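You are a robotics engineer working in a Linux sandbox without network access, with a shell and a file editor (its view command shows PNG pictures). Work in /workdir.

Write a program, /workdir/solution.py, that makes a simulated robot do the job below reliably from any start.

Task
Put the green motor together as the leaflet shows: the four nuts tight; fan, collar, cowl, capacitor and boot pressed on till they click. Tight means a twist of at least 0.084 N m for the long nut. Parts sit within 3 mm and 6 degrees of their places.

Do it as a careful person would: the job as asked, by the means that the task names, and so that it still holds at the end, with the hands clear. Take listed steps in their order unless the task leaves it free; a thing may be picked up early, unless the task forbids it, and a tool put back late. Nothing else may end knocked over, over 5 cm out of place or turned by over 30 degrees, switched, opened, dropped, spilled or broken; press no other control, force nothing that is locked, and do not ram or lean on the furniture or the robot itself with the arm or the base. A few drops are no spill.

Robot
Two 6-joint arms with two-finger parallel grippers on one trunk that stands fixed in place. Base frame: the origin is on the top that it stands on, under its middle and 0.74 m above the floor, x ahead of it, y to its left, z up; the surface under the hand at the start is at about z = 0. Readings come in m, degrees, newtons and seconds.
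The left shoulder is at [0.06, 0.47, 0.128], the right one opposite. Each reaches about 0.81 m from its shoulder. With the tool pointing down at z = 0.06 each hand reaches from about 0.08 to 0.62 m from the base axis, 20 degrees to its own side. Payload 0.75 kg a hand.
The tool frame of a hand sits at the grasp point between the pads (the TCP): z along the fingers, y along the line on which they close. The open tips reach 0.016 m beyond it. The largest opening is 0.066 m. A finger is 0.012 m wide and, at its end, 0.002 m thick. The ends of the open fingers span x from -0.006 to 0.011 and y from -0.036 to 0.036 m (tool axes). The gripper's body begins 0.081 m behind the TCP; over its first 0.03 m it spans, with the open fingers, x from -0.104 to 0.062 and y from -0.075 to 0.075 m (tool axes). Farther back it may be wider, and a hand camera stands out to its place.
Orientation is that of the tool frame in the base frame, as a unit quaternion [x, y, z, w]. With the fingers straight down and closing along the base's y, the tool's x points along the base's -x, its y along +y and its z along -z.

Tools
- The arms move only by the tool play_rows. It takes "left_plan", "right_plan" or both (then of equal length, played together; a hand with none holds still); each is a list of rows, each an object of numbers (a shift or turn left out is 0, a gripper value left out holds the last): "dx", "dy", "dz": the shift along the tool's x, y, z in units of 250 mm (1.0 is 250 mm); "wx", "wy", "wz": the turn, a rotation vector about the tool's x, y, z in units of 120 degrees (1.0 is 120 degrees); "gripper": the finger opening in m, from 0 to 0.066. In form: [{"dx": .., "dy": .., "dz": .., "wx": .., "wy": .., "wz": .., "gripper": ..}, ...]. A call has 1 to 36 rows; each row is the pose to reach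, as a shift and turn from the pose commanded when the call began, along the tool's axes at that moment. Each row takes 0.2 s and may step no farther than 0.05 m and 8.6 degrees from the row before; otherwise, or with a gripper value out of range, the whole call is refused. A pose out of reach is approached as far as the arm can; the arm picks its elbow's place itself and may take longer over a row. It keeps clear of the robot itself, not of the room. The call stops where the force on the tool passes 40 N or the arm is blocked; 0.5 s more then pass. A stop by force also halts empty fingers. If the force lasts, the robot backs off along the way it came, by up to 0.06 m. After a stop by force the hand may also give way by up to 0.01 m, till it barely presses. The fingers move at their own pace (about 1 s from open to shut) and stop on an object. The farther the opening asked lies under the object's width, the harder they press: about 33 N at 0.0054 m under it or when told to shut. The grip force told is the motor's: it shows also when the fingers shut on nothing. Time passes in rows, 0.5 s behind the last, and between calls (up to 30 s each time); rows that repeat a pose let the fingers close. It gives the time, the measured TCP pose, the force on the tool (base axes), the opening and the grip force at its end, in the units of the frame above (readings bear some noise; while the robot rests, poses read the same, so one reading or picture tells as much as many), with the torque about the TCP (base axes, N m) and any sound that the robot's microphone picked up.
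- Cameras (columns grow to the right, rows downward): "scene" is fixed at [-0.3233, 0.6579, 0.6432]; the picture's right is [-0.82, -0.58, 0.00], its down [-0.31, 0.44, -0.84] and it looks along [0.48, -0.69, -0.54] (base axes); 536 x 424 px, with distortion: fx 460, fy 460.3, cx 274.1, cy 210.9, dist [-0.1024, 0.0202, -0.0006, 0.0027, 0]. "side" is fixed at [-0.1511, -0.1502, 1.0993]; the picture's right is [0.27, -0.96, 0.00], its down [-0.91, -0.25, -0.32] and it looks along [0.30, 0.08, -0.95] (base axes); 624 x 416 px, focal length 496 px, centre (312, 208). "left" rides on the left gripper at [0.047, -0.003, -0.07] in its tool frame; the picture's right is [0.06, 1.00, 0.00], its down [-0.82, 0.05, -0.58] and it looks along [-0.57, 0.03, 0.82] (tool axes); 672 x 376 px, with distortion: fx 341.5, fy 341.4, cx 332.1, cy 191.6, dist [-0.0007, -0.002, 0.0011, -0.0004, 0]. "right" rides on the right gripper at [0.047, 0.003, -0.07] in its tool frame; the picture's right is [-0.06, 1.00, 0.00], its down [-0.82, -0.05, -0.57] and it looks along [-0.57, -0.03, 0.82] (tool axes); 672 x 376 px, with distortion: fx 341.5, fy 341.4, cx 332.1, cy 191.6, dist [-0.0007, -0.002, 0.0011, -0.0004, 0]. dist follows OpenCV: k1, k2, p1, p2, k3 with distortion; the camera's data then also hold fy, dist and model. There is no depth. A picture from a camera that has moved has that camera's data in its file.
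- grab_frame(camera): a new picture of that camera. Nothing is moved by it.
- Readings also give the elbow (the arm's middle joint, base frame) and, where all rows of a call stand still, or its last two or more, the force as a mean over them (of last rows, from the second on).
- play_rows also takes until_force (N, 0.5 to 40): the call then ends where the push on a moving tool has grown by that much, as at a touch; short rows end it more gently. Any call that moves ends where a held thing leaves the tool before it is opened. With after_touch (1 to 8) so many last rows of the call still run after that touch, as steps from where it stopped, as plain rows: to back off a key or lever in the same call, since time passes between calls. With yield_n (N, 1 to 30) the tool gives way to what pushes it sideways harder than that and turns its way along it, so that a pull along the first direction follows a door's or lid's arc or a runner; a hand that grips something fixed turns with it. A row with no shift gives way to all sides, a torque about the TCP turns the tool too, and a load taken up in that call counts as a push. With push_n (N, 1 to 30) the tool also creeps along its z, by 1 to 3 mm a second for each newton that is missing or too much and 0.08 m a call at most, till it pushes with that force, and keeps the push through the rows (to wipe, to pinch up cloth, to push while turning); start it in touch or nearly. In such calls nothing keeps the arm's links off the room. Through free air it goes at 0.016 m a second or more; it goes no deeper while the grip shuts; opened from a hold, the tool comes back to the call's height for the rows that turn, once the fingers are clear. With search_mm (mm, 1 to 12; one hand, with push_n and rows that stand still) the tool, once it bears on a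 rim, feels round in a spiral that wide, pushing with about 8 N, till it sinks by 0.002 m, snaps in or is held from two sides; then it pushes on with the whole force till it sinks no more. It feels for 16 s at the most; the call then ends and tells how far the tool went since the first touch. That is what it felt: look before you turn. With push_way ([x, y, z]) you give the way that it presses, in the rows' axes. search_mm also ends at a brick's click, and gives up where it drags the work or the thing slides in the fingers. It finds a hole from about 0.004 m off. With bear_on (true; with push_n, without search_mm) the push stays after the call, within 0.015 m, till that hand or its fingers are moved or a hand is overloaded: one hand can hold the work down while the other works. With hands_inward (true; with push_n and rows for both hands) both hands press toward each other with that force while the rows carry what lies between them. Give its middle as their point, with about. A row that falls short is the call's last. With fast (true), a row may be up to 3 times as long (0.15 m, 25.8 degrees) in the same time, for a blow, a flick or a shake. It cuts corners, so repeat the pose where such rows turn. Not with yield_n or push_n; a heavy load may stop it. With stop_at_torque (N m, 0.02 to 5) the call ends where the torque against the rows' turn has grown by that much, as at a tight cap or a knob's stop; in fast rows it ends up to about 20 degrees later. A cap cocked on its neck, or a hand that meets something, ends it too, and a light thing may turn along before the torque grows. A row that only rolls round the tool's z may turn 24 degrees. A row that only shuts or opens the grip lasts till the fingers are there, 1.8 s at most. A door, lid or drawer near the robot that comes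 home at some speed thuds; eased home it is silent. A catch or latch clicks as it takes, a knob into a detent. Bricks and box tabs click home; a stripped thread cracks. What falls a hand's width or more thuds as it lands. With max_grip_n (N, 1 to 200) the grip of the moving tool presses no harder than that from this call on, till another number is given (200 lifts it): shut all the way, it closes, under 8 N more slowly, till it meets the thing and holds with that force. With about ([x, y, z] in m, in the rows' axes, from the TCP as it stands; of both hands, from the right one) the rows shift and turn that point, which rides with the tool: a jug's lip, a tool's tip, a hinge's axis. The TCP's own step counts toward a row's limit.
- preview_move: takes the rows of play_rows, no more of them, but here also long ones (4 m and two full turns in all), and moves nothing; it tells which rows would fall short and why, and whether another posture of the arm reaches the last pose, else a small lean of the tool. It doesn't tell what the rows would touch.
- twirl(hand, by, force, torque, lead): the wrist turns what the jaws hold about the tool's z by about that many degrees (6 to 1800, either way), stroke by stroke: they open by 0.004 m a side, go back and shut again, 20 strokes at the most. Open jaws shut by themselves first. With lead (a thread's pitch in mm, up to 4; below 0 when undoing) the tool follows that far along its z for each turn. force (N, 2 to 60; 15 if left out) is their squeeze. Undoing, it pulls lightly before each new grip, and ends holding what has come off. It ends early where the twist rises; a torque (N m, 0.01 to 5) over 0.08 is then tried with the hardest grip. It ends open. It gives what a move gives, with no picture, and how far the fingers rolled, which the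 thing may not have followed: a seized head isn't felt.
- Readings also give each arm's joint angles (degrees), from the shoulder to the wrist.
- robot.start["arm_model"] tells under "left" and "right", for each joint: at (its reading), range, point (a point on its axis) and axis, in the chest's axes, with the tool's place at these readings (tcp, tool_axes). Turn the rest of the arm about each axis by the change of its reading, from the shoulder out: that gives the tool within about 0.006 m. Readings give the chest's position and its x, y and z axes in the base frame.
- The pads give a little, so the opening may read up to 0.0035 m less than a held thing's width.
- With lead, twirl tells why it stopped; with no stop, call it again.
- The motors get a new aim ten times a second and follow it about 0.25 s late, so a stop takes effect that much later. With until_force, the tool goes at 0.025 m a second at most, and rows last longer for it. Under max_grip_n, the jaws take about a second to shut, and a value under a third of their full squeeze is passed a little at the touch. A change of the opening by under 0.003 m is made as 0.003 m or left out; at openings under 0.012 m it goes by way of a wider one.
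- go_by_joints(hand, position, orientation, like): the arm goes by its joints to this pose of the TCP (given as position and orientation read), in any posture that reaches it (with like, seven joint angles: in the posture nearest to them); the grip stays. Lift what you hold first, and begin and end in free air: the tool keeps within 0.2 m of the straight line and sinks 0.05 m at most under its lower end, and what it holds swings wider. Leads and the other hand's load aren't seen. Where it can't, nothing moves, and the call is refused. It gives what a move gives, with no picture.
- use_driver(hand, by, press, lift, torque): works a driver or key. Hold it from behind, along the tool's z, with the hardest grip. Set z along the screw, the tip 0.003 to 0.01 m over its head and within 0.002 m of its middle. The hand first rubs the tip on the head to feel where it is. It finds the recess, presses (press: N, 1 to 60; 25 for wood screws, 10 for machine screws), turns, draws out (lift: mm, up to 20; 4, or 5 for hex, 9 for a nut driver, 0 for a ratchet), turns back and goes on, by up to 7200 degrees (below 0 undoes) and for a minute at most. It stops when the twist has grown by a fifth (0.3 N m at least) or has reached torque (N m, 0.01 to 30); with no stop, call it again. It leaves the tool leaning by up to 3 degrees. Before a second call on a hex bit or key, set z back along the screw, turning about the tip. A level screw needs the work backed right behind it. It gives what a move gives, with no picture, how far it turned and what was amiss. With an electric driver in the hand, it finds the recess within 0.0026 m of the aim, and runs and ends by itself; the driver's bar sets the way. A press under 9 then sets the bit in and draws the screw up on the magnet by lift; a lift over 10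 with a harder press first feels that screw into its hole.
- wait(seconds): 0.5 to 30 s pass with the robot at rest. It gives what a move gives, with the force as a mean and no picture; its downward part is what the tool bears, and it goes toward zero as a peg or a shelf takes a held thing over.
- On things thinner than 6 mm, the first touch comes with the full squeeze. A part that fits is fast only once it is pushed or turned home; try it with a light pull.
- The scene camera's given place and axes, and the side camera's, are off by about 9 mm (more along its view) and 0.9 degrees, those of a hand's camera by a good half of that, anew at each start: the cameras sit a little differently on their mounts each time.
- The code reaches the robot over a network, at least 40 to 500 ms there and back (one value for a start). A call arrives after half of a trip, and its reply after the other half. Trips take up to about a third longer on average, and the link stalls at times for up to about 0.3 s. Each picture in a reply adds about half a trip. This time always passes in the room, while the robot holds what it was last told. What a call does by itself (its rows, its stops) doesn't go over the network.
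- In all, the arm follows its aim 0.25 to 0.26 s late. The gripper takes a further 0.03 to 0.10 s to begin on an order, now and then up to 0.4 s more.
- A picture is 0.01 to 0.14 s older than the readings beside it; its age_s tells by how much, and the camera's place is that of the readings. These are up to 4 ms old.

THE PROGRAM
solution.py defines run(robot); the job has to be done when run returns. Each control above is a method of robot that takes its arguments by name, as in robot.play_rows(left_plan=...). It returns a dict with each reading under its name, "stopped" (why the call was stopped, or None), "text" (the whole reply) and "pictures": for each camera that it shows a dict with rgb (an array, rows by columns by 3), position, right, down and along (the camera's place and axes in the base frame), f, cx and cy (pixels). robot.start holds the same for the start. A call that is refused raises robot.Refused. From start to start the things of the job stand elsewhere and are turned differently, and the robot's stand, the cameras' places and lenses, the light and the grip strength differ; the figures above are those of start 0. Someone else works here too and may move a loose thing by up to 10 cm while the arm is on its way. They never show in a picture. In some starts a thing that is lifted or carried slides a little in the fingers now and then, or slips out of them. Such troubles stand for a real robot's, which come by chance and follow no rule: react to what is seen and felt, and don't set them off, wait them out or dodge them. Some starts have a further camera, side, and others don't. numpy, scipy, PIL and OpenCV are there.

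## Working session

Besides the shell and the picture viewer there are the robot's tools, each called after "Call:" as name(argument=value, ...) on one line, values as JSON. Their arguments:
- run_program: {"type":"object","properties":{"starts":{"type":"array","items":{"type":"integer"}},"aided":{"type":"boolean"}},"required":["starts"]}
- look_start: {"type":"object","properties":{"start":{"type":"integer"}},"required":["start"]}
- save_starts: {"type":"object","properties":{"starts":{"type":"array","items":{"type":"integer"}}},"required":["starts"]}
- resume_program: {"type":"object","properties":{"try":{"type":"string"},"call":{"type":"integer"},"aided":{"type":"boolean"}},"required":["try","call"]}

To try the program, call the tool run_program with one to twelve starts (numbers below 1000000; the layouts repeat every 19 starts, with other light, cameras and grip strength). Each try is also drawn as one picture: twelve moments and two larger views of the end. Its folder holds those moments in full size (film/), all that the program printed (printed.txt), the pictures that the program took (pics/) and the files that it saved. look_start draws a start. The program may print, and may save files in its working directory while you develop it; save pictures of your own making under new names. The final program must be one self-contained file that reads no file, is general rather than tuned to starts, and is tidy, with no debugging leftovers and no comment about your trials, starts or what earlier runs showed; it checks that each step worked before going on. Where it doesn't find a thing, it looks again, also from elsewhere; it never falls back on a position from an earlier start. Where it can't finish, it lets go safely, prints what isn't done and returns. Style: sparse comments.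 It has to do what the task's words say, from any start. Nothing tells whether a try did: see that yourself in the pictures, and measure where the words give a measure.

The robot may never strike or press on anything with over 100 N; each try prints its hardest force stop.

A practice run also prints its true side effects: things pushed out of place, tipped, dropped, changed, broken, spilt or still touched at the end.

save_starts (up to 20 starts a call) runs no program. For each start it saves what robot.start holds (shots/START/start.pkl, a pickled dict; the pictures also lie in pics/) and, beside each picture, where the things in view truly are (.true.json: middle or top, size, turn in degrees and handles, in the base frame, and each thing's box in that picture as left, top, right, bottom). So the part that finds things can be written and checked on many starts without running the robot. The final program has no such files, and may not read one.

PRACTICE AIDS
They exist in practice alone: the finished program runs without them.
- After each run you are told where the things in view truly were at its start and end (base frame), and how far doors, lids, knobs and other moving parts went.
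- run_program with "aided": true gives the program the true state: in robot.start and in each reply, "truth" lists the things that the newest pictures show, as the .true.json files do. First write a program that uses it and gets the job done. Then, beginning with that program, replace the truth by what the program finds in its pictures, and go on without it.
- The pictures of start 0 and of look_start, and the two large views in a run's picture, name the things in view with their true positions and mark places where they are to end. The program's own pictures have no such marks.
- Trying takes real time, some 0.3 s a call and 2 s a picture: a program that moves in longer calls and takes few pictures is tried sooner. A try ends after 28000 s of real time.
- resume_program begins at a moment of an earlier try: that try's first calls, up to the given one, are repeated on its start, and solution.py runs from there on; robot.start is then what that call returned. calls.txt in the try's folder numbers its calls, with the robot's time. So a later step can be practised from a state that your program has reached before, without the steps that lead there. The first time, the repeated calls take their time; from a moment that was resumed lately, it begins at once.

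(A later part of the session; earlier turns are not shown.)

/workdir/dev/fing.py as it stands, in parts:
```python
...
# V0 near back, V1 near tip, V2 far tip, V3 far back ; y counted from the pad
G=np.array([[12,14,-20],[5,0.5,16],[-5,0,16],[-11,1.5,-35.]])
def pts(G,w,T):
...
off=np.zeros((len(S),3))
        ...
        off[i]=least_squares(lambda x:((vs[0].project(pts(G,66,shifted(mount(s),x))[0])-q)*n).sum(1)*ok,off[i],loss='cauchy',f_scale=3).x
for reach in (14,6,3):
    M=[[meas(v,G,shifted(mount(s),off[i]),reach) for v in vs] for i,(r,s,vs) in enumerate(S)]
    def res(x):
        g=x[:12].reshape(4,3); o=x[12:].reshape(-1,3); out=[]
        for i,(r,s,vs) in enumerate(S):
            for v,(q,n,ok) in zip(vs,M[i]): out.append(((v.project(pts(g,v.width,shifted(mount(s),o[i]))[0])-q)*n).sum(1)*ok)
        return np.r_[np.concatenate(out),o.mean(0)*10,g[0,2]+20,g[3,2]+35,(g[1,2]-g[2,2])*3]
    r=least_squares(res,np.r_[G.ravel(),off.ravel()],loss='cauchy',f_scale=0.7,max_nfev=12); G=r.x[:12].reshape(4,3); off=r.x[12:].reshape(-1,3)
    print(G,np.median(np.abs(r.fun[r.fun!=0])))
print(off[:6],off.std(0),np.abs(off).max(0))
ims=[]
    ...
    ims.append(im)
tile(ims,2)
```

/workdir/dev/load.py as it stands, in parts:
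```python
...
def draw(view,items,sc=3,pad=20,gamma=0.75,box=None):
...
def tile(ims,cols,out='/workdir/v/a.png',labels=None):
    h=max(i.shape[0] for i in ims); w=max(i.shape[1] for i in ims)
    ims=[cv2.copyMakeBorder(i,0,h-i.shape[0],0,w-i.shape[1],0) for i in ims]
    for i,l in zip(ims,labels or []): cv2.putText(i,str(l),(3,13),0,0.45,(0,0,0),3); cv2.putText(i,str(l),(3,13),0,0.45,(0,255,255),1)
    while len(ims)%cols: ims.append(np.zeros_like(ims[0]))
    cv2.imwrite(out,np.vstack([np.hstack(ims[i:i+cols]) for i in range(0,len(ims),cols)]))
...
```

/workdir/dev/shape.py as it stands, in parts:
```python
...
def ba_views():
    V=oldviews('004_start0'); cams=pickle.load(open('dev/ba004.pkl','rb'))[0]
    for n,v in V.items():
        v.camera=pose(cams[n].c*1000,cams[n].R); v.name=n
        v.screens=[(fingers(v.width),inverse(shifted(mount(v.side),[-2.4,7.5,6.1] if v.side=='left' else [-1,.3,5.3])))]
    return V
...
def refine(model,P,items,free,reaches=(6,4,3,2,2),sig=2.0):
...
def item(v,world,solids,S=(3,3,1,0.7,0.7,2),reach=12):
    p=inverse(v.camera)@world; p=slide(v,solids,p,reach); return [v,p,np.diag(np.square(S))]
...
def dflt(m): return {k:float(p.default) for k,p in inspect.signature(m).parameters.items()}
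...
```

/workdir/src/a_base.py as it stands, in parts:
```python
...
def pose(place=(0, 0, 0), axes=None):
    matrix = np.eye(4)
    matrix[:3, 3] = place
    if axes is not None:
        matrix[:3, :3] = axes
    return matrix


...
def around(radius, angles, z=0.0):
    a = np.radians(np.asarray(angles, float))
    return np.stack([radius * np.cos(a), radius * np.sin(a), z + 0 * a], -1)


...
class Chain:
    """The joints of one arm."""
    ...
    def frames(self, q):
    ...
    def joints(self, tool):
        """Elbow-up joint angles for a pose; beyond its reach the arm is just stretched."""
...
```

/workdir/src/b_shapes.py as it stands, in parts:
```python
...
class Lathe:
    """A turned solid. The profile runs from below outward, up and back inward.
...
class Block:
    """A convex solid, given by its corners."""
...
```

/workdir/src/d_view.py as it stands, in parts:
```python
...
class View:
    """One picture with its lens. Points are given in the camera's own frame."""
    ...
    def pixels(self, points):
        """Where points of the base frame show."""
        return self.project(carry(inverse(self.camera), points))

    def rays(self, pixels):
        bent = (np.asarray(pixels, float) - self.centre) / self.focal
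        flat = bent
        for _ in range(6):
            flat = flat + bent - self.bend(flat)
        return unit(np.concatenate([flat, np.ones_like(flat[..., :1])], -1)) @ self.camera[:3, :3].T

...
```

View /workdir/v/a.png

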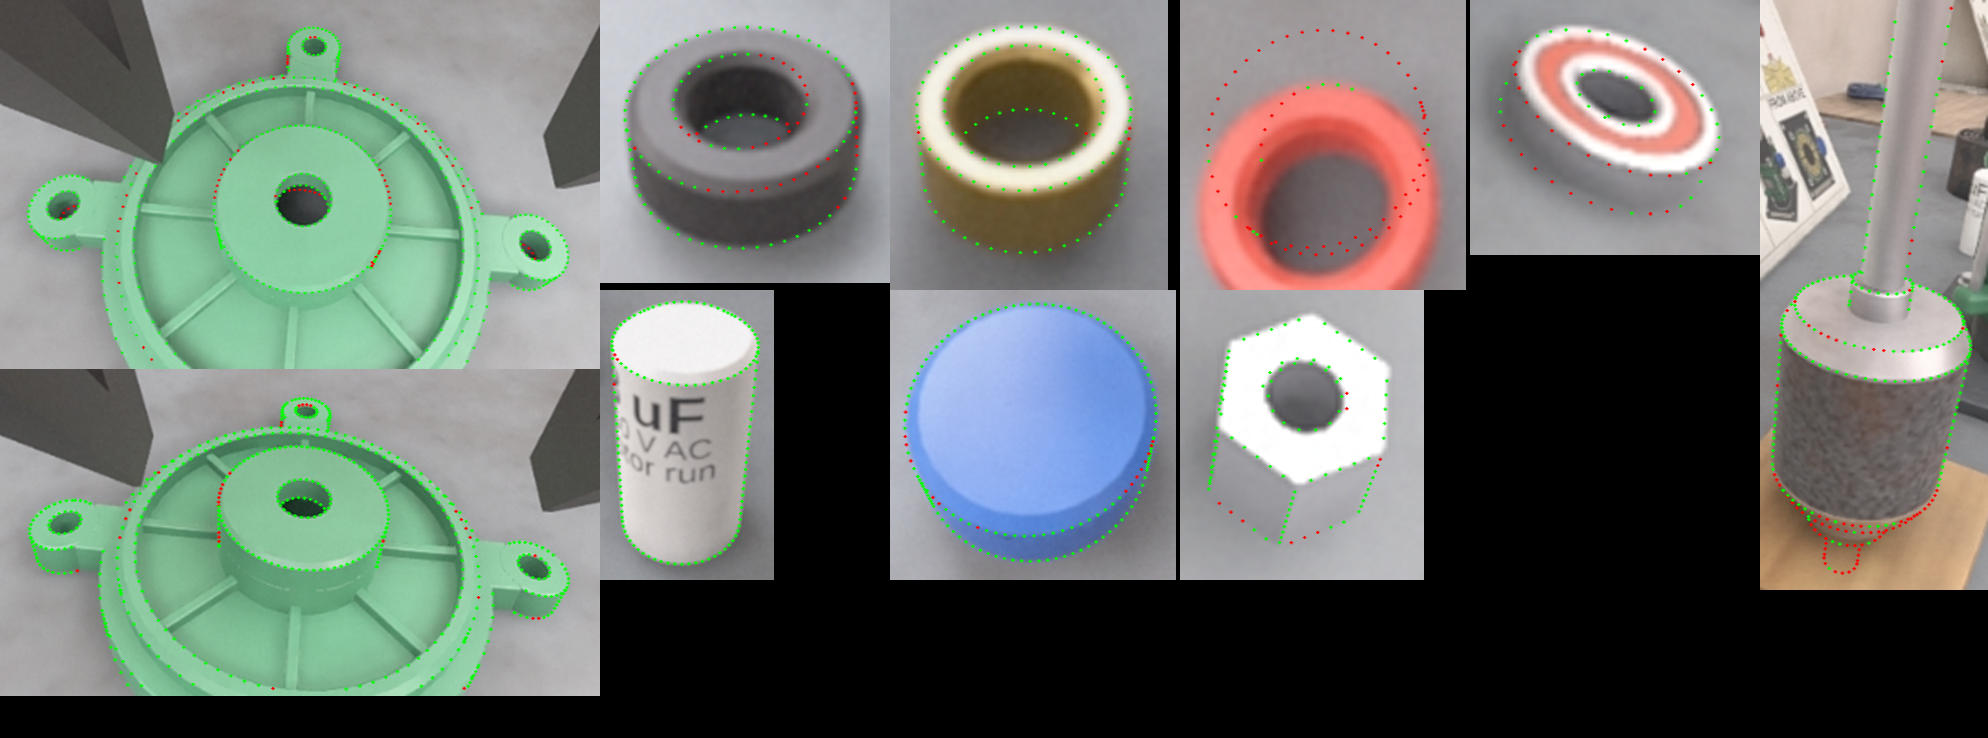

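```bash
cd /workdir; cat dev/e4.py dev/t.py; python3 dev/t.py | head -90
```

```text
def polar(side,az,r,z):
    a=np.radians(-az if side=='left' else az); return shoulder(side)*[1,1,0]+[r*np.cos(a),r*np.sin(a),z]
def run(robot):
    A={s:Arm(robot,s) for s in ('left','right')}
    rng=np.random.default_rng(0); out=[]
    for s in A:
        p=A[s].p+[0,0,0.002]; R=A[s].R
        d=robot.go_by_joints(hand=s,position=p.tolist(),orientation=Rot.from_matrix(R).as_quat().tolist()); A[s].take(d); A[s].cp,A[s].cR=p,R
    for s,az,r,z in (('left',75,0.47,0.22),('right',75,0.25,0.12)):
        p=polar(s,az,r,0.25); jgo(A[s],p,orient(s,p)); p=polar(s,az,r,z); jgo(A[s],p,orient(s,p))
    q={s:ik(s,A[s].cp,A[s].cR) for s in A}; q0={s:q[s].copy() for s in A}
    def rec(d,tag):
        for s in A:
            A[s].take(d); out.append((s,tag,d['clock'],q[s].copy(),ik(s,A[s].p,A[s].R),q6(A[s].q),A[s].F,np.array(d[s+'_torque'])))
    def play(seq,tag):
        d=robot.play_rows(**{s+'_plan':A[s].rows([fk(s,q0[s]+x) for x in seq]) for s in A})
        for s in A: q[s]=q0[s]+seq[-1]; A[s].cp,A[s].cR=fk(s,q[s])
        rec(d,tag)
    sg=np.array([1,1,-1,1,1,1.])
    for x in list(np.arange(0,1.6,0.25))+list(np.arange(1.25,-1.3,-0.25))+[-1,-0.75,-0.5,-0.25,0]:
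        play([sg*x],'ramp')
    rec(robot.wait(seconds=1),'wait'); rec(robot.wait(seconds=3),'wait')
    for k in range(8):
        play([sg*2*(-1)**k],'step'); 
        if k<4: rec(robot.wait(seconds=0.5),'wait')
    for k in range(8):
        a=(-1)**k
        play([sg*a*x for x in (1.2,1.2,-0.9,-0.9,0.7,0.7,-0.5,-0.5,0.35,0.35,-0.2,-0.2,0)],'dither')
    for k in range(6):
        a=(-1)**k
        play([sg*a*x for x in np.linspace(3,0,7)],'slow')
    pickle.dump(out,open('out.pkl','wb'))
import sys; sys.path.insert(0,'dev')
from lib import *
import glob
np.set_printoptions(linewidth=220,formatter={'float':lambda x:f'{x:5.1f}'})
f='runs/006_start0/out.pkl'
o=pickle.load(open(f,'rb'))
L=[e for e in o if e[0]=='left']; R=[e for e in o if e[0]=='right']
print(np.std([e[4]-e[5] for e in o],0)*100)
for l,r in list(zip(L,R))[:25]+list(zip(L,R))[37:45]:
    s=''
    for e in (l,r):
        p=fk(e[0],e[4])[0]; pc=fk(e[0],e[3])[0]; a=radial(e[0],pc)
        s+=str(Rz(a).T@(p-pc)*1000)+str(e[5]-(L if e is l else R)[0][5])+'  '
    print(f'{l[1]:6s} {l[3][0]-L[0][3][0]:5.2f}',s)
[  4.5   4.9   6.3   4.9   6.2   6.3]
ramp    0.00 [  1.6  -0.7 -15.4][  0.0   0.0   0.0   0.0   0.0   0.0]  [ -1.6  -1.2  -1.8][  0.0   0.0   0.0   0.0   0.0   0.0]  
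ramp    0.25 [  1.4   2.2 -14.5][  0.0   0.0   0.0   0.0  -0.1   0.0]  [ -2.2  -1.8  -2.5][  0.0   0.2   0.0   0.3   0.0  -0.1]  
ramp    0.50 [  0.7   2.7 -13.7][  0.2   0.0   0.0   0.2   0.1   0.0]  [ -3.5  -1.9  -4.7][  0.4   0.6   0.0   0.4   0.3   0.2]  
ramp    0.75 [  0.6   3.6 -13.0][  0.3   0.0   0.1   0.5   0.1   0.2]  [ -4.0  -1.9  -4.8][  0.7   0.6   0.0   0.6   0.3   0.2]  
ramp    1.00 [ -1.3   3.3 -11.9][  0.5   0.0   0.0   1.0   0.5   0.6]  [ -4.9  -1.8  -5.1][  0.9   1.0  -0.3   0.9   0.8   0.3]  
ramp    1.25 [ -1.3   3.2 -11.0][  0.9   0.0   0.0   1.0   0.5   0.9]  [ -4.9  -2.0  -5.1][  1.2   1.2  -0.4   1.0   0.9   0.7]  
ramp    1.50 [ -2.1   2.4  -9.8][  1.2   0.0  -0.1   1.4   0.8   0.9]  [ -5.1  -2.3  -5.0][  1.2   1.5  -0.7   1.5   1.3   0.8]  
ramp    1.25 [ -1.6  -0.7  -9.7][  1.2   0.0  -0.3   1.4   0.9   0.9]  [ -4.5  -0.4  -4.7][  1.2   1.5  -0.8   1.5   1.3   0.8]  
ramp    1.00 [ -1.7  -3.5  -9.6][  1.2   0.0  -0.5   1.4   1.1   0.9]  [ -3.9   0.7  -4.8][  1.2   1.5  -0.8   1.3   1.3   0.8]  
ramp    0.75 [  0.4  -1.9 -11.4][  0.8   0.0  -0.3   0.9   0.4   0.5]  [ -1.5   1.4  -4.1][  1.2   1.3  -0.7   1.0   0.7   0.8]  
ramp    0.50 [  0.4  -2.9 -12.0][  0.7   0.0  -0.3   0.7   0.5   0.3]  [ -1.5   1.4  -4.4][  1.0   1.3  -0.6   0.7   0.6   0.6]  
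ramp    0.25 [  1.1  -3.1 -13.7][  0.4   0.0  -0.1   0.5   0.1   0.0]  [ -1.5   1.4  -4.5][  0.8   1.0  -0.3   0.3   0.2   0.4]  
ramp    0.00 [  1.7  -1.9 -15.4][  0.1   0.0   0.1   0.2   0.0  -0.4]  [ -1.1   2.1  -4.5][  0.7   1.0  -0.2   0.2   0.2   0.1]  
ramp   -0.25 [  1.7  -3.0 -15.3][  0.0  -0.4   0.6  -0.2  -0.6  -0.4]  [ -1.3   2.0  -4.3][  0.2   0.4   0.3   0.1  -0.3  -0.2]  
ramp   -0.50 [  1.9  -2.6 -15.9][ -0.3  -0.5   0.6  -0.4  -0.6  -0.6]  [ -1.4   2.1  -4.4][  0.0   0.3   0.4  -0.1  -0.4  -0.4]  
ramp   -0.75 [  1.9  -3.6 -15.7][ -0.4  -0.9   1.0  -0.7  -1.1  -0.8]  [ -0.9   1.6  -4.8][ -0.3   0.2   0.6  -0.6  -0.8  -0.8]  
ramp   -1.00 [  1.9  -2.4 -16.0][ -0.9  -1.0   1.2  -0.7  -1.1  -1.2]  [ -1.1   1.5  -4.8][ -0.5   0.0   0.8  -0.8  -0.8  -1.0]  
ramp   -1.25 [  1.6  -3.4 -15.6][ -1.1  -1.4   1.6  -1.0  -1.6  -1.4]  [ -1.0   1.0  -3.6][ -0.8  -0.4   1.0  -1.2  -1.1  -1.3]  
ramp   -1.00 [  1.3  -0.4 -15.2][ -1.1  -1.4   1.7  -1.0  -1.7  -1.4]  [ -2.7  -0.9  -4.3][ -0.7  -0.5   1.1  -1.2  -0.9  -1.3]  
ramp   -0.75 [ -0.1   2.5 -14.4][ -1.0  -1.5   1.7  -1.0  -1.3  -1.3]  [ -3.2  -1.6  -4.4][ -0.7  -0.5   1.1  -0.9  -0.9  -1.3]  
ramp   -0.50 [ -1.2   2.9 -13.3][ -0.9  -1.5   1.7  -0.7  -1.1  -1.1]  [ -4.6  -1.5  -4.4][ -0.4  -0.5   1.1  -0.7  -0.6  -0.9]  
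ramp   -0.25 [ -1.4   3.2 -11.8][ -0.7  -1.5   1.5  -0.4  -0.9  -0.7]  [ -4.8  -2.2  -5.5][ -0.3  -0.2   1.0  -0.5  -0.6  -0.8]  
ramp    0.00 [ -1.8   2.3  -8.5][ -0.4  -1.4   1.0   0.0  -0.4  -0.5]  [ -5.0  -1.7  -5.8][ -0.1  -0.1   1.0  -0.1  -0.5  -0.3]  
wait    0.00 [ -1.8   2.1  -8.2][ -0.4  -1.4   0.9   0.1  -0.4  -0.5]  [ -4.7  -1.6  -5.6][  0.0   0.1   0.7  -0.1  -0.2  -0.3]  
wait    0.00 [ -1.4   1.9  -8.0][ -0.4  -1.4   0.8   0.1  -0.4  -0.5]  [ -4.3  -1.5  -5.0][  0.0   0.2   0.6  -0.1  -0.2  -0.3]  
dither  0.00 [  0.1   0.1 -11.9][  0.0  -0.9   0.8  -0.2  -0.6  -0.2]  [ -3.8  -0.1  -4.5][  0.1   0.3   0.4   0.2   0.0  -0.3]  
dither  0.00 [ -0.9   0.2 -12.2][ -0.1  -0.8   0.8   0.0  -0.2  -0.4]  [ -3.6   0.4  -5.3][  0.2   0.5   0.4   0.2  -0.1  -0.3]  
dither  0.00 [  0.2  -0.0 -10.9][  0.0  -0.9   0.7  -0.2  -0.5  -0.4]  [ -3.3  -0.6  -4.9][  0.2   0.4   0.3  -0.1   0.0  -0.3]  
dither  0.00 [ -0.2   1.4 -10.3][ -0.2  -0.7   0.3  -0.1   0.0  -0.4]  [ -2.4  -0.3  -4.7][  0.2   0.5   0.3   0.0  -0.2  -0.3]  
dither  0.00 [ -0.2   0.6 -12.4][ -0.1  -0.7   0.6  -0.1  -0.3  -0.2]  [ -4.3  -0.4  -5.4][  0.1   0.4   0.4   0.1   0.1  -0.3]  
dither  0.00 [ -1.0  -0.3 -13.9][  0.0  -0.6   0.8  -0.1  -0.1  -0.5]  [ -3.5  -0.0  -4.7][  0.2   0.4   0.3   0.1   0.1  -0.4]  
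dither  0.00 [  0.3  -0.0 -11.7][ -0.1  -1.0   0.9   0.1  -0.8  -0.3]  [ -3.2  -0.7  -5.1][  0.2   0.5   0.4  -0.1  -0.2  -0.1]  
dither  0.00 [ -1.2   1.2 -12.5][ -0.2  -0.9   1.0  -0.2  -0.3  -0.2]  [ -3.4  -0.4  -4.9][  0.1   0.6   0.2   0.2   0.1  -0.2]  
```

```bash
cd /workdir; cat > dev/s2.py <<'EOF'
exec(open('/workdir/dev/shape.py').read())
d=pickle.load(open('shots/0/start.pkl','rb')); print({k:v for k,v in d['pictures']['left'].items() if k!='rgb'})
names={}
for f in glob.glob('shots/*/pics/*.true.json'):
    for t in json.load(open(f))['things']: names.setdefault(t['name'],t)
for n,t in names.items():
    if t['centre'][0]>0.3 or 'leaf' in n: print(t)
ims=[]
for st in (0,1,3,4,5,9):
    d=pickle.load(open(f'shots/{st}/start.pkl','rb')); v=View(d['pictures']['scene']); im=cv2.resize(v.rgb[:,:,::-1],None,fx=1.2,fy=1.2)
    for z in range(50,700,50):
        c=np.array([-100*(z-50)/700,0,z])
        for p in v.pixels(c+around(30,range(0,360,20))): cv2.circle(im,(int(p[0]*1.2),int(p[1]*1.2)),1,(0,255,0),-1)
    ims.append(im)
tile(ims,3)
EOF
python3 dev/s2.py
```

```text
{'position': array([0.21, 0.36, 0.38]), 'right': array([-0.06,  1.  ,  0.01]), 'down': array([0.83, 0.04, 0.56]), 'along': array([ 0.56,  0.04, -0.83]), 'f': 341.5, 'cx': 332.1, 'cy': 191.6, 'fy': 341.4, 'dist': array([-0., -0.,  0., -0.,  0.]), 'model': 'radial', 'age_s': 0.055}
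{'name': 'green end shield', 'centre': [0.325, 0.285, 0.012], 'size': [0.095, 0.095, 0.024], 'yaw': -113.0, 'tilt': 0, 'foot_top_z': [0.0, 0.024], 'box': [171, 185, 203, 214]}
{'name': 'stripped grey stator', 'centre': [0.56, 0.44, 0.024], 'size': [0.09, 0.086, 0.048], 'yaw': -70.0, 'tilt': 0, 'foot_top_z': [0.0, 0.048], 'box': [110, 133, 143, 163]}
{'name': 'winding wire coil', 'centre': [0.5, -0.4, 0.009], 'size': [0.11, 0.105, 0.018], 'yaw': -70.0, 'tilt': 0, 'foot_top_z': [0.0, 0.018], 'box': [414, 116, 442, 140]}
{'name': 'motor leaflet', 'centre': [0.418, 0.097, 0.133], 'size': [0.42, 0.193, 0.265], 'yaw': -81.0, 'tilt': 0, 'foot_top_z': [0.0, 0.265], 'box': [198, 0, 377, 123]}
```

View /workdir/v/a.png

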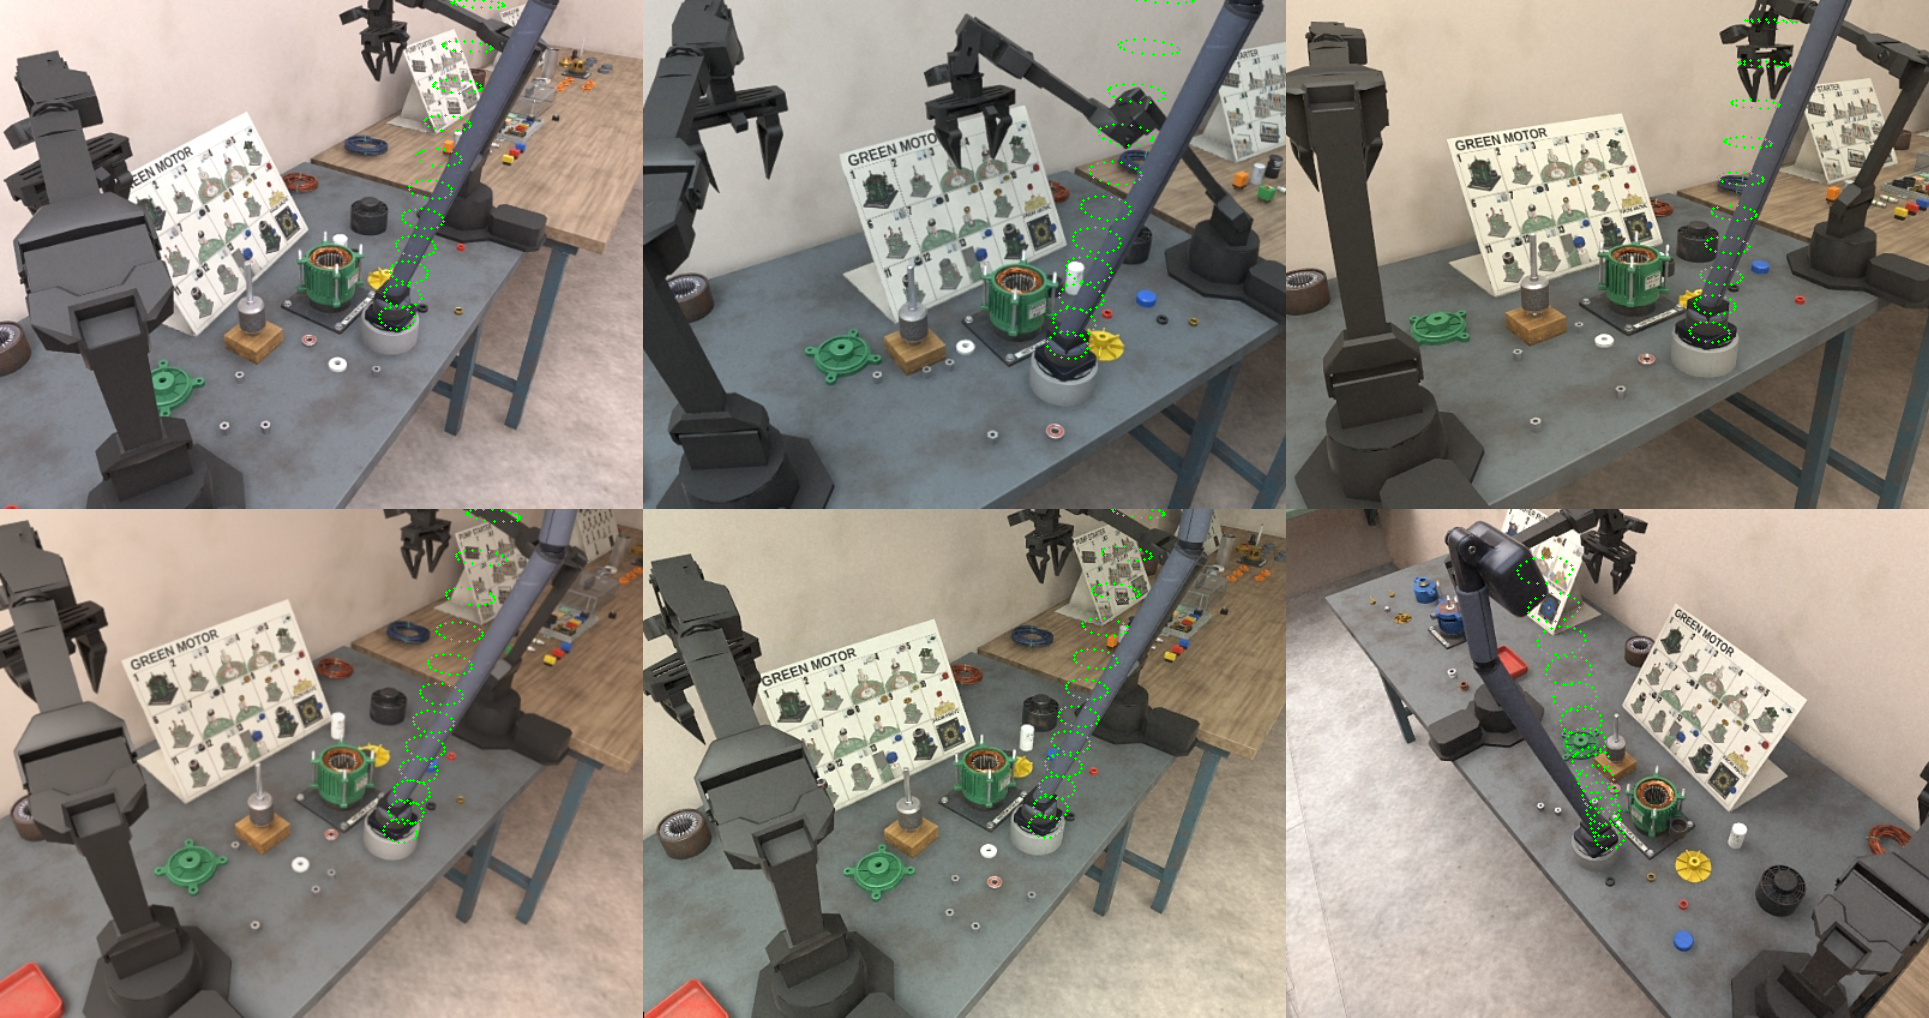

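```bash
cd /workdir; cat > dev/s2.py <<'EOF'
exec(open('/workdir/dev/shape.py').read())
def y0(st,u,v):
    w=View(pickle.load(open(f'shots/{st}/start.pkl','rb'))['pictures']['scene']); r=w.rays([u/1.2,v/1.2]); c=w.camera[:3,3]; return (c-r*c[1]/r[1]).round()
print(y0(9,199,156),y0(4,560,41),y0(5,550,45),y0(0,533,20),'foot',y0(9,312,320),y0(4,398,305),y0(0,398,288),y0(3,427,292),'head',y0(9,235,70))
V=ba_views()
def blk(a=35,b=35,h=28): return [box(a,b,0,h),Lathe((0,28),(22.5,28),(22.5,90),(0,90),seen=False)]
P=dflt(blk); its=[item(V[n],pose([180,155,0]),blk(),(2,2,1,.4,.4,1),3) for n in ['L_rotor2','L_rotor1','R_H5','R_H1','L_nut0','R_H4']]
P,fits=refine(blk,P,its,list(P),reaches=(10,8,6,4,3,2,2)); ims=[draw(fits[k].view,[fits[k]],400,pad=8) for k in (0,3)]
def leaf(top=135,h=265): return [Block([(x,y,z) for x in (-210,210) for y,z in ((-96.5,0),(-96.5+top,h),(-93+top,h-2),(-93,0))]),box(210,96.5,0,2)]
for st in range(19):
  for cam in ('scene','side'):
    T=[t for f in glob.glob(f'shots/{st}/pics/*.true.json') for t in json.load(open(f))['things'] if 'leaf' in t['name']]
    if T and st in (3,9) and cam=='scene':
        v=View(pickle.load(open(f'shots/{st}/start.pkl','rb'))['pictures'][cam]); t=T[0]
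        its=[item(v,pose([1000*t['centre'][0],1000*t['centre'][1],0],rz(t['yaw'])),leaf(),(9,9,9,1,1,1),10)]
        P,fits=refine(leaf,dflt(leaf),its,['top'],reaches=(8,6,4,3,2),sig=20); ims.append(draw(v,fits,400))
tile(ims,4)
EOF
python3 dev/s2.py; cat > dev/fing2.py <<'EOF'
src=open('/workdir/dev/fing.py').read()
src=src.replace("G=np.array([[12,14,-20],[5,0.5,16],[-5,0,16],[-11,1.5,-35.]])","G=np.array([[12.2,17,-20],[5.5,0,16],[-4.5,0,16],[-20,4.5,-35.]])")
src=src.replace("g=x[:12].reshape(4,3); o=x[12:].reshape(-1,3); out=[]","g=x[:12].reshape(4,3).copy(); g[:,2]=[-20,16,16,-35]; g[2,0]=g[1,0]-x[6]+G[2,0]-(G[1,0]-G[2,0]); g[1,0]=G[1,0]; g[2,0]=x[6]; o=x[12:].reshape(-1,3); out=[]")
src=src.replace("o.mean(0)*10,g[0,2]+20,g[3,2]+35,(g[1,2]-g[2,2])*3]","(x[:12]-G.ravel())*0.01]").replace("(14,6,3)","(14,6,3,3)").replace("print(off[:6],off.std(0),np.abs(off).max(0))","print(off[:6],off.mean(0),off.std(0),np.abs(off).max(0))").replace("tile(ims,2)","tile(ims,2,'v/b.png')")
exec(src)
EOF
python3 dev/fing2.py
```

```text
[-178.    0.  565.] [-163.    0.  579.] [-152.    0.  565.] [-138.    0.  539.] foot [-27.   0. 101.] [ 9.  0. 86.] [  2.   0. 111.] [ -1.   0. 119.] head [-117.    0.  650.]
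a=36.04(0.07), b=36.01(0.10), h=29.20(0.09) hits [np.float64(0.99), np.float64(1.0), np.float64(0.48), np.float64(0.92), np.float64(0.66), np.float64(0.85)]
[[ 12.23  17.77 -20.  ]
 [  5.5    0.24  16.  ]
 [ -4.84   0.11  16.  ]
 [-22.59   4.92 -35.  ]] 0.335865316630344
[[ 11.87  18.58 -20.  ]
 [  5.5   -0.09  16.  ]
 [ -4.92  -0.15  16.  ]
 [-23.46   5.06 -35.  ]] 0.30863566288401884
[[ 11.88  18.53 -20.  ]
 [  5.5   -0.07  16.  ]
 [ -4.93  -0.14  16.  ]
 [-23.5    5.09 -35.  ]] 0.3116346837269759
[[ 11.91  18.42 -20.  ]
 [  5.5   -0.07  16.  ]
 [ -4.93  -0.13  16.  ]
 [-23.47   5.07 -35.  ]] 0.3121580765298157
[[-5.58  8.95  7.4 ]
 [-2.17 -2.64  4.6 ]
 [-6.09  2.28  3.97]
 [-2.5  -1.55 -3.69]
 [-6.63 -5.29  3.66]
 [-7.89 -2.5  -2.26]] [-4.24 -0.45  1.69] [4.49 3.25 5.59] [13.56  8.95 13.63]
```

View /workdir/v/a.png

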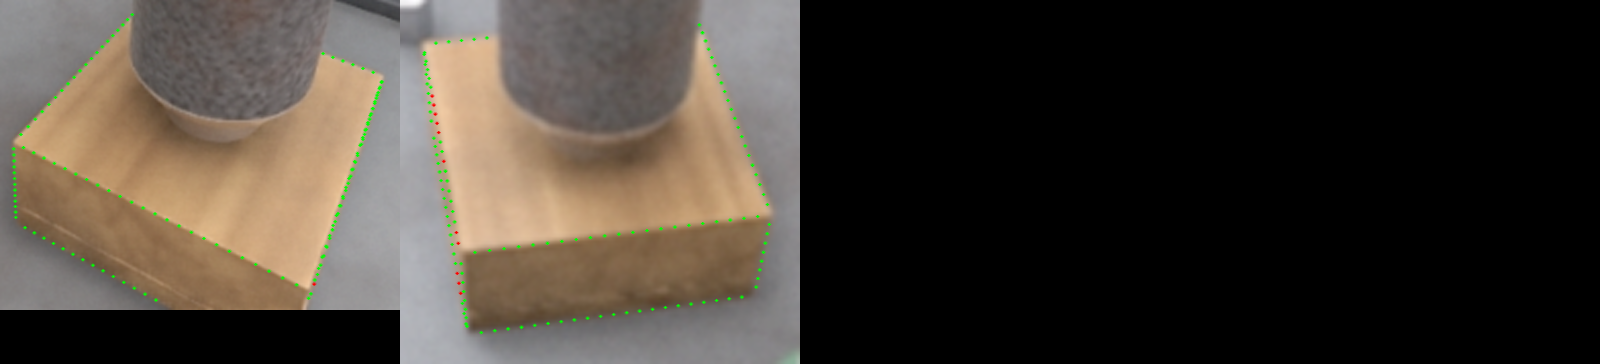

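View /workdir/v/b.png

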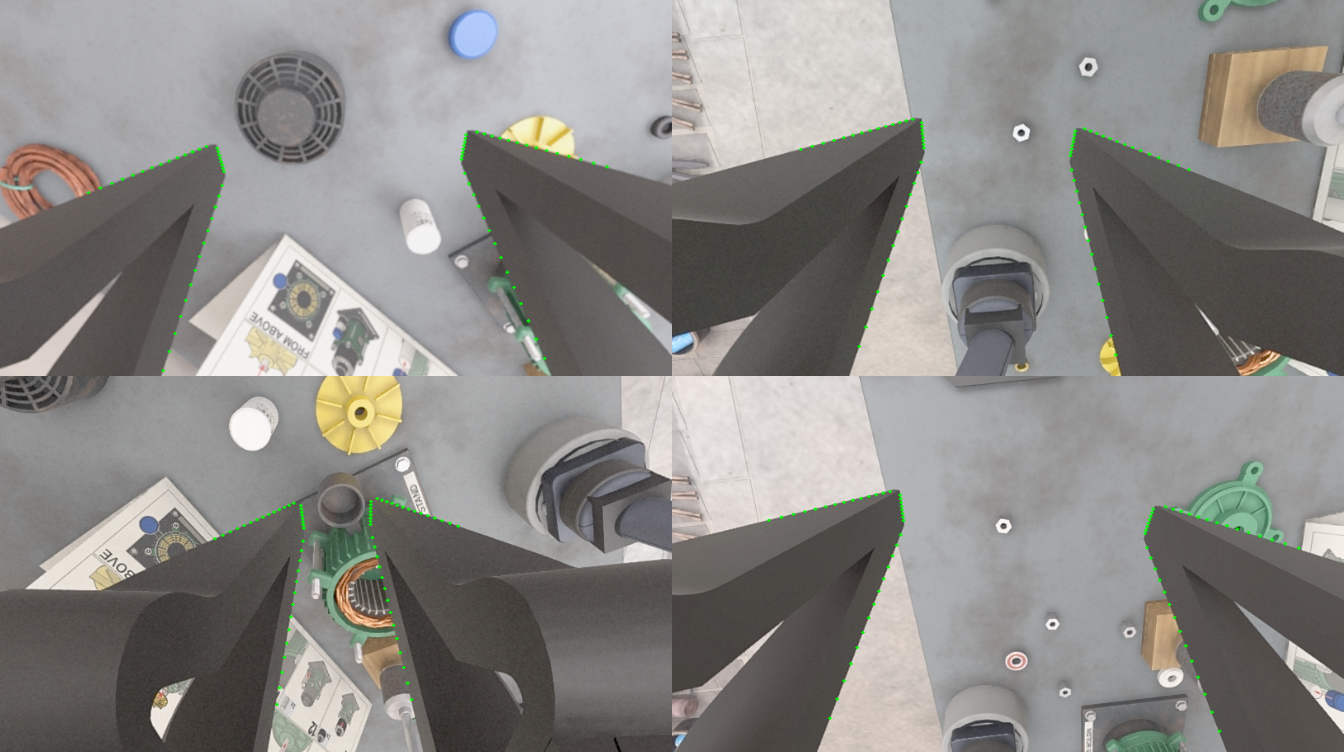

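```bash
cd /workdir; cat > dev/s3.py <<'EOF'
exec(open('/workdir/dev/load.py').read())
def moments(ch,q):
    t,p,a=ch.frames(q); M=np.zeros(6)
    for m,x,n in ((0.9,p[2],2),(1.1,p[3],3),(0.5,t[:3,3],6)):
        M[:n]+=(np.cross(x-p[:n],-m*9.81e-3*UP)*a[:n]).sum(1)
    return M
rows=[]
for run in ('003_start0','004_start0','005_start0','005_start2','005_start7'):
    prev={}
    for e in pickle.load(open(f'runs/{run}/log.pkl','rb')):
        if e[0]!='play': continue
        s=e[1]; ch=Chain((60,470 if s=='left' else -470,128),s=='left'); d=e[-1]
        qc=ch.joints(pose(1000*e[2],e[3])); q=np.delete(d[s+'_joint angles'],2)
        if s in prev and not d['stopped'] and np.abs(q-qc).max()<4: rows.append((run,s,q-qc,qc-prev[s],moments(ch,q)))
        prev[s]=qc
print(len(rows))
for j in range(6):
  for sel in (None,'left','right','005_start2','005_start7'):
    R=[r for r in rows if abs(r[3][j])>2 and (sel is None or sel in r[:2])]
    if len(R)<8: continue
    e=np.array([r[2][j] for r in R]); sg=np.sign([r[3][j] for r in R]); M=np.array([r[4][j] for r in R])
    A=np.c_[M,-sg,-sg*abs(M),np.ones(len(e))]; x=np.linalg.solve(A.T@A+1e-2*np.eye(4),A.T@e); print(j,sel,len(R),x.round(3),'rms',np.std(e-A@x).round(2),'M',M.min().round(1),M.max().round(1))
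EOF
python3 dev/s3.py
```

```text
90
0 None 45 [0.   0.29 0.   0.01] rms 0.3 M 0.0 0.0
0 left 17 [ 0.    0.3   0.   -0.06] rms 0.24 M 0.0 0.0
0 right 28 [0.   0.3  0.   0.06] rms 0.32 M 0.0 0.0
0 005_start2 10 [ 0.    0.39  0.   -0.02] rms 0.26 M 0.0 0.0
0 005_start7 10 [ 0.    0.4   0.   -0.17] rms 0.14 M 0.0 0.0
1 None 73 [ 0.19  0.43  0.03 -0.52] rms 0.34 M 0.2 9.8
1 left 29 [ 0.21  0.59  0.02 -0.65] rms 0.43 M 1.4 9.8
1 right 44 [ 0.18  0.32  0.03 -0.43] rms 0.23 M 0.2 8.7
1 005_start2 14 [ 0.17 -0.17  0.12 -0.28] rms 0.28 M 1.9 8.5
1 005_start7 13 [ 0.12 -0.02  0.1   0.04] rms 0.15 M 2.0 9.8
2 None 75 [-0.08  0.29  0.02  0.89] rms 0.42 M 3.4 4.9
2 left 29 [-0.01 -1.33  0.38  0.59] rms 0.43 M 3.5 4.9
2 right 46 [-0.07  0.84 -0.1   0.78] rms 0.39 M 3.4 4.9
2 005_start2 14 [-0.35 -2.57  0.6   2.42] rms 0.4 M 4.5 4.9
2 005_start7 14 [0.08 0.07 0.09 0.25] rms 0.22 M 4.5 4.9
4 None 81 [ 0.55  0.1  -0.27  0.06] rms 0.3 M -0.2 0.5
4 left 32 [-0.11  0.15  0.15 -0.07] rms 0.33 M -0.2 0.4
4 right 49 [ 0.75  0.09 -0.37  0.13] rms 0.24 M -0.2 0.5
4 005_start2 16 [-0.36  0.49 -1.63 -0.02] rms 0.25 M -0.2 0.2
4 005_start7 16 [ 0.31  0.22 -0.7   0.03] rms 0.12 M -0.2 0.2
5 None 25 [ 0.    0.29 -0.    0.02] rms 0.22 M -0.0 0.0
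5 left 9 [ 0.    0.32 -0.    0.02] rms 0.21 M -0.0 0.0
5 right 16 [ 0.    0.27 -0.    0.03] rms 0.23 M -0.0 0.0
```

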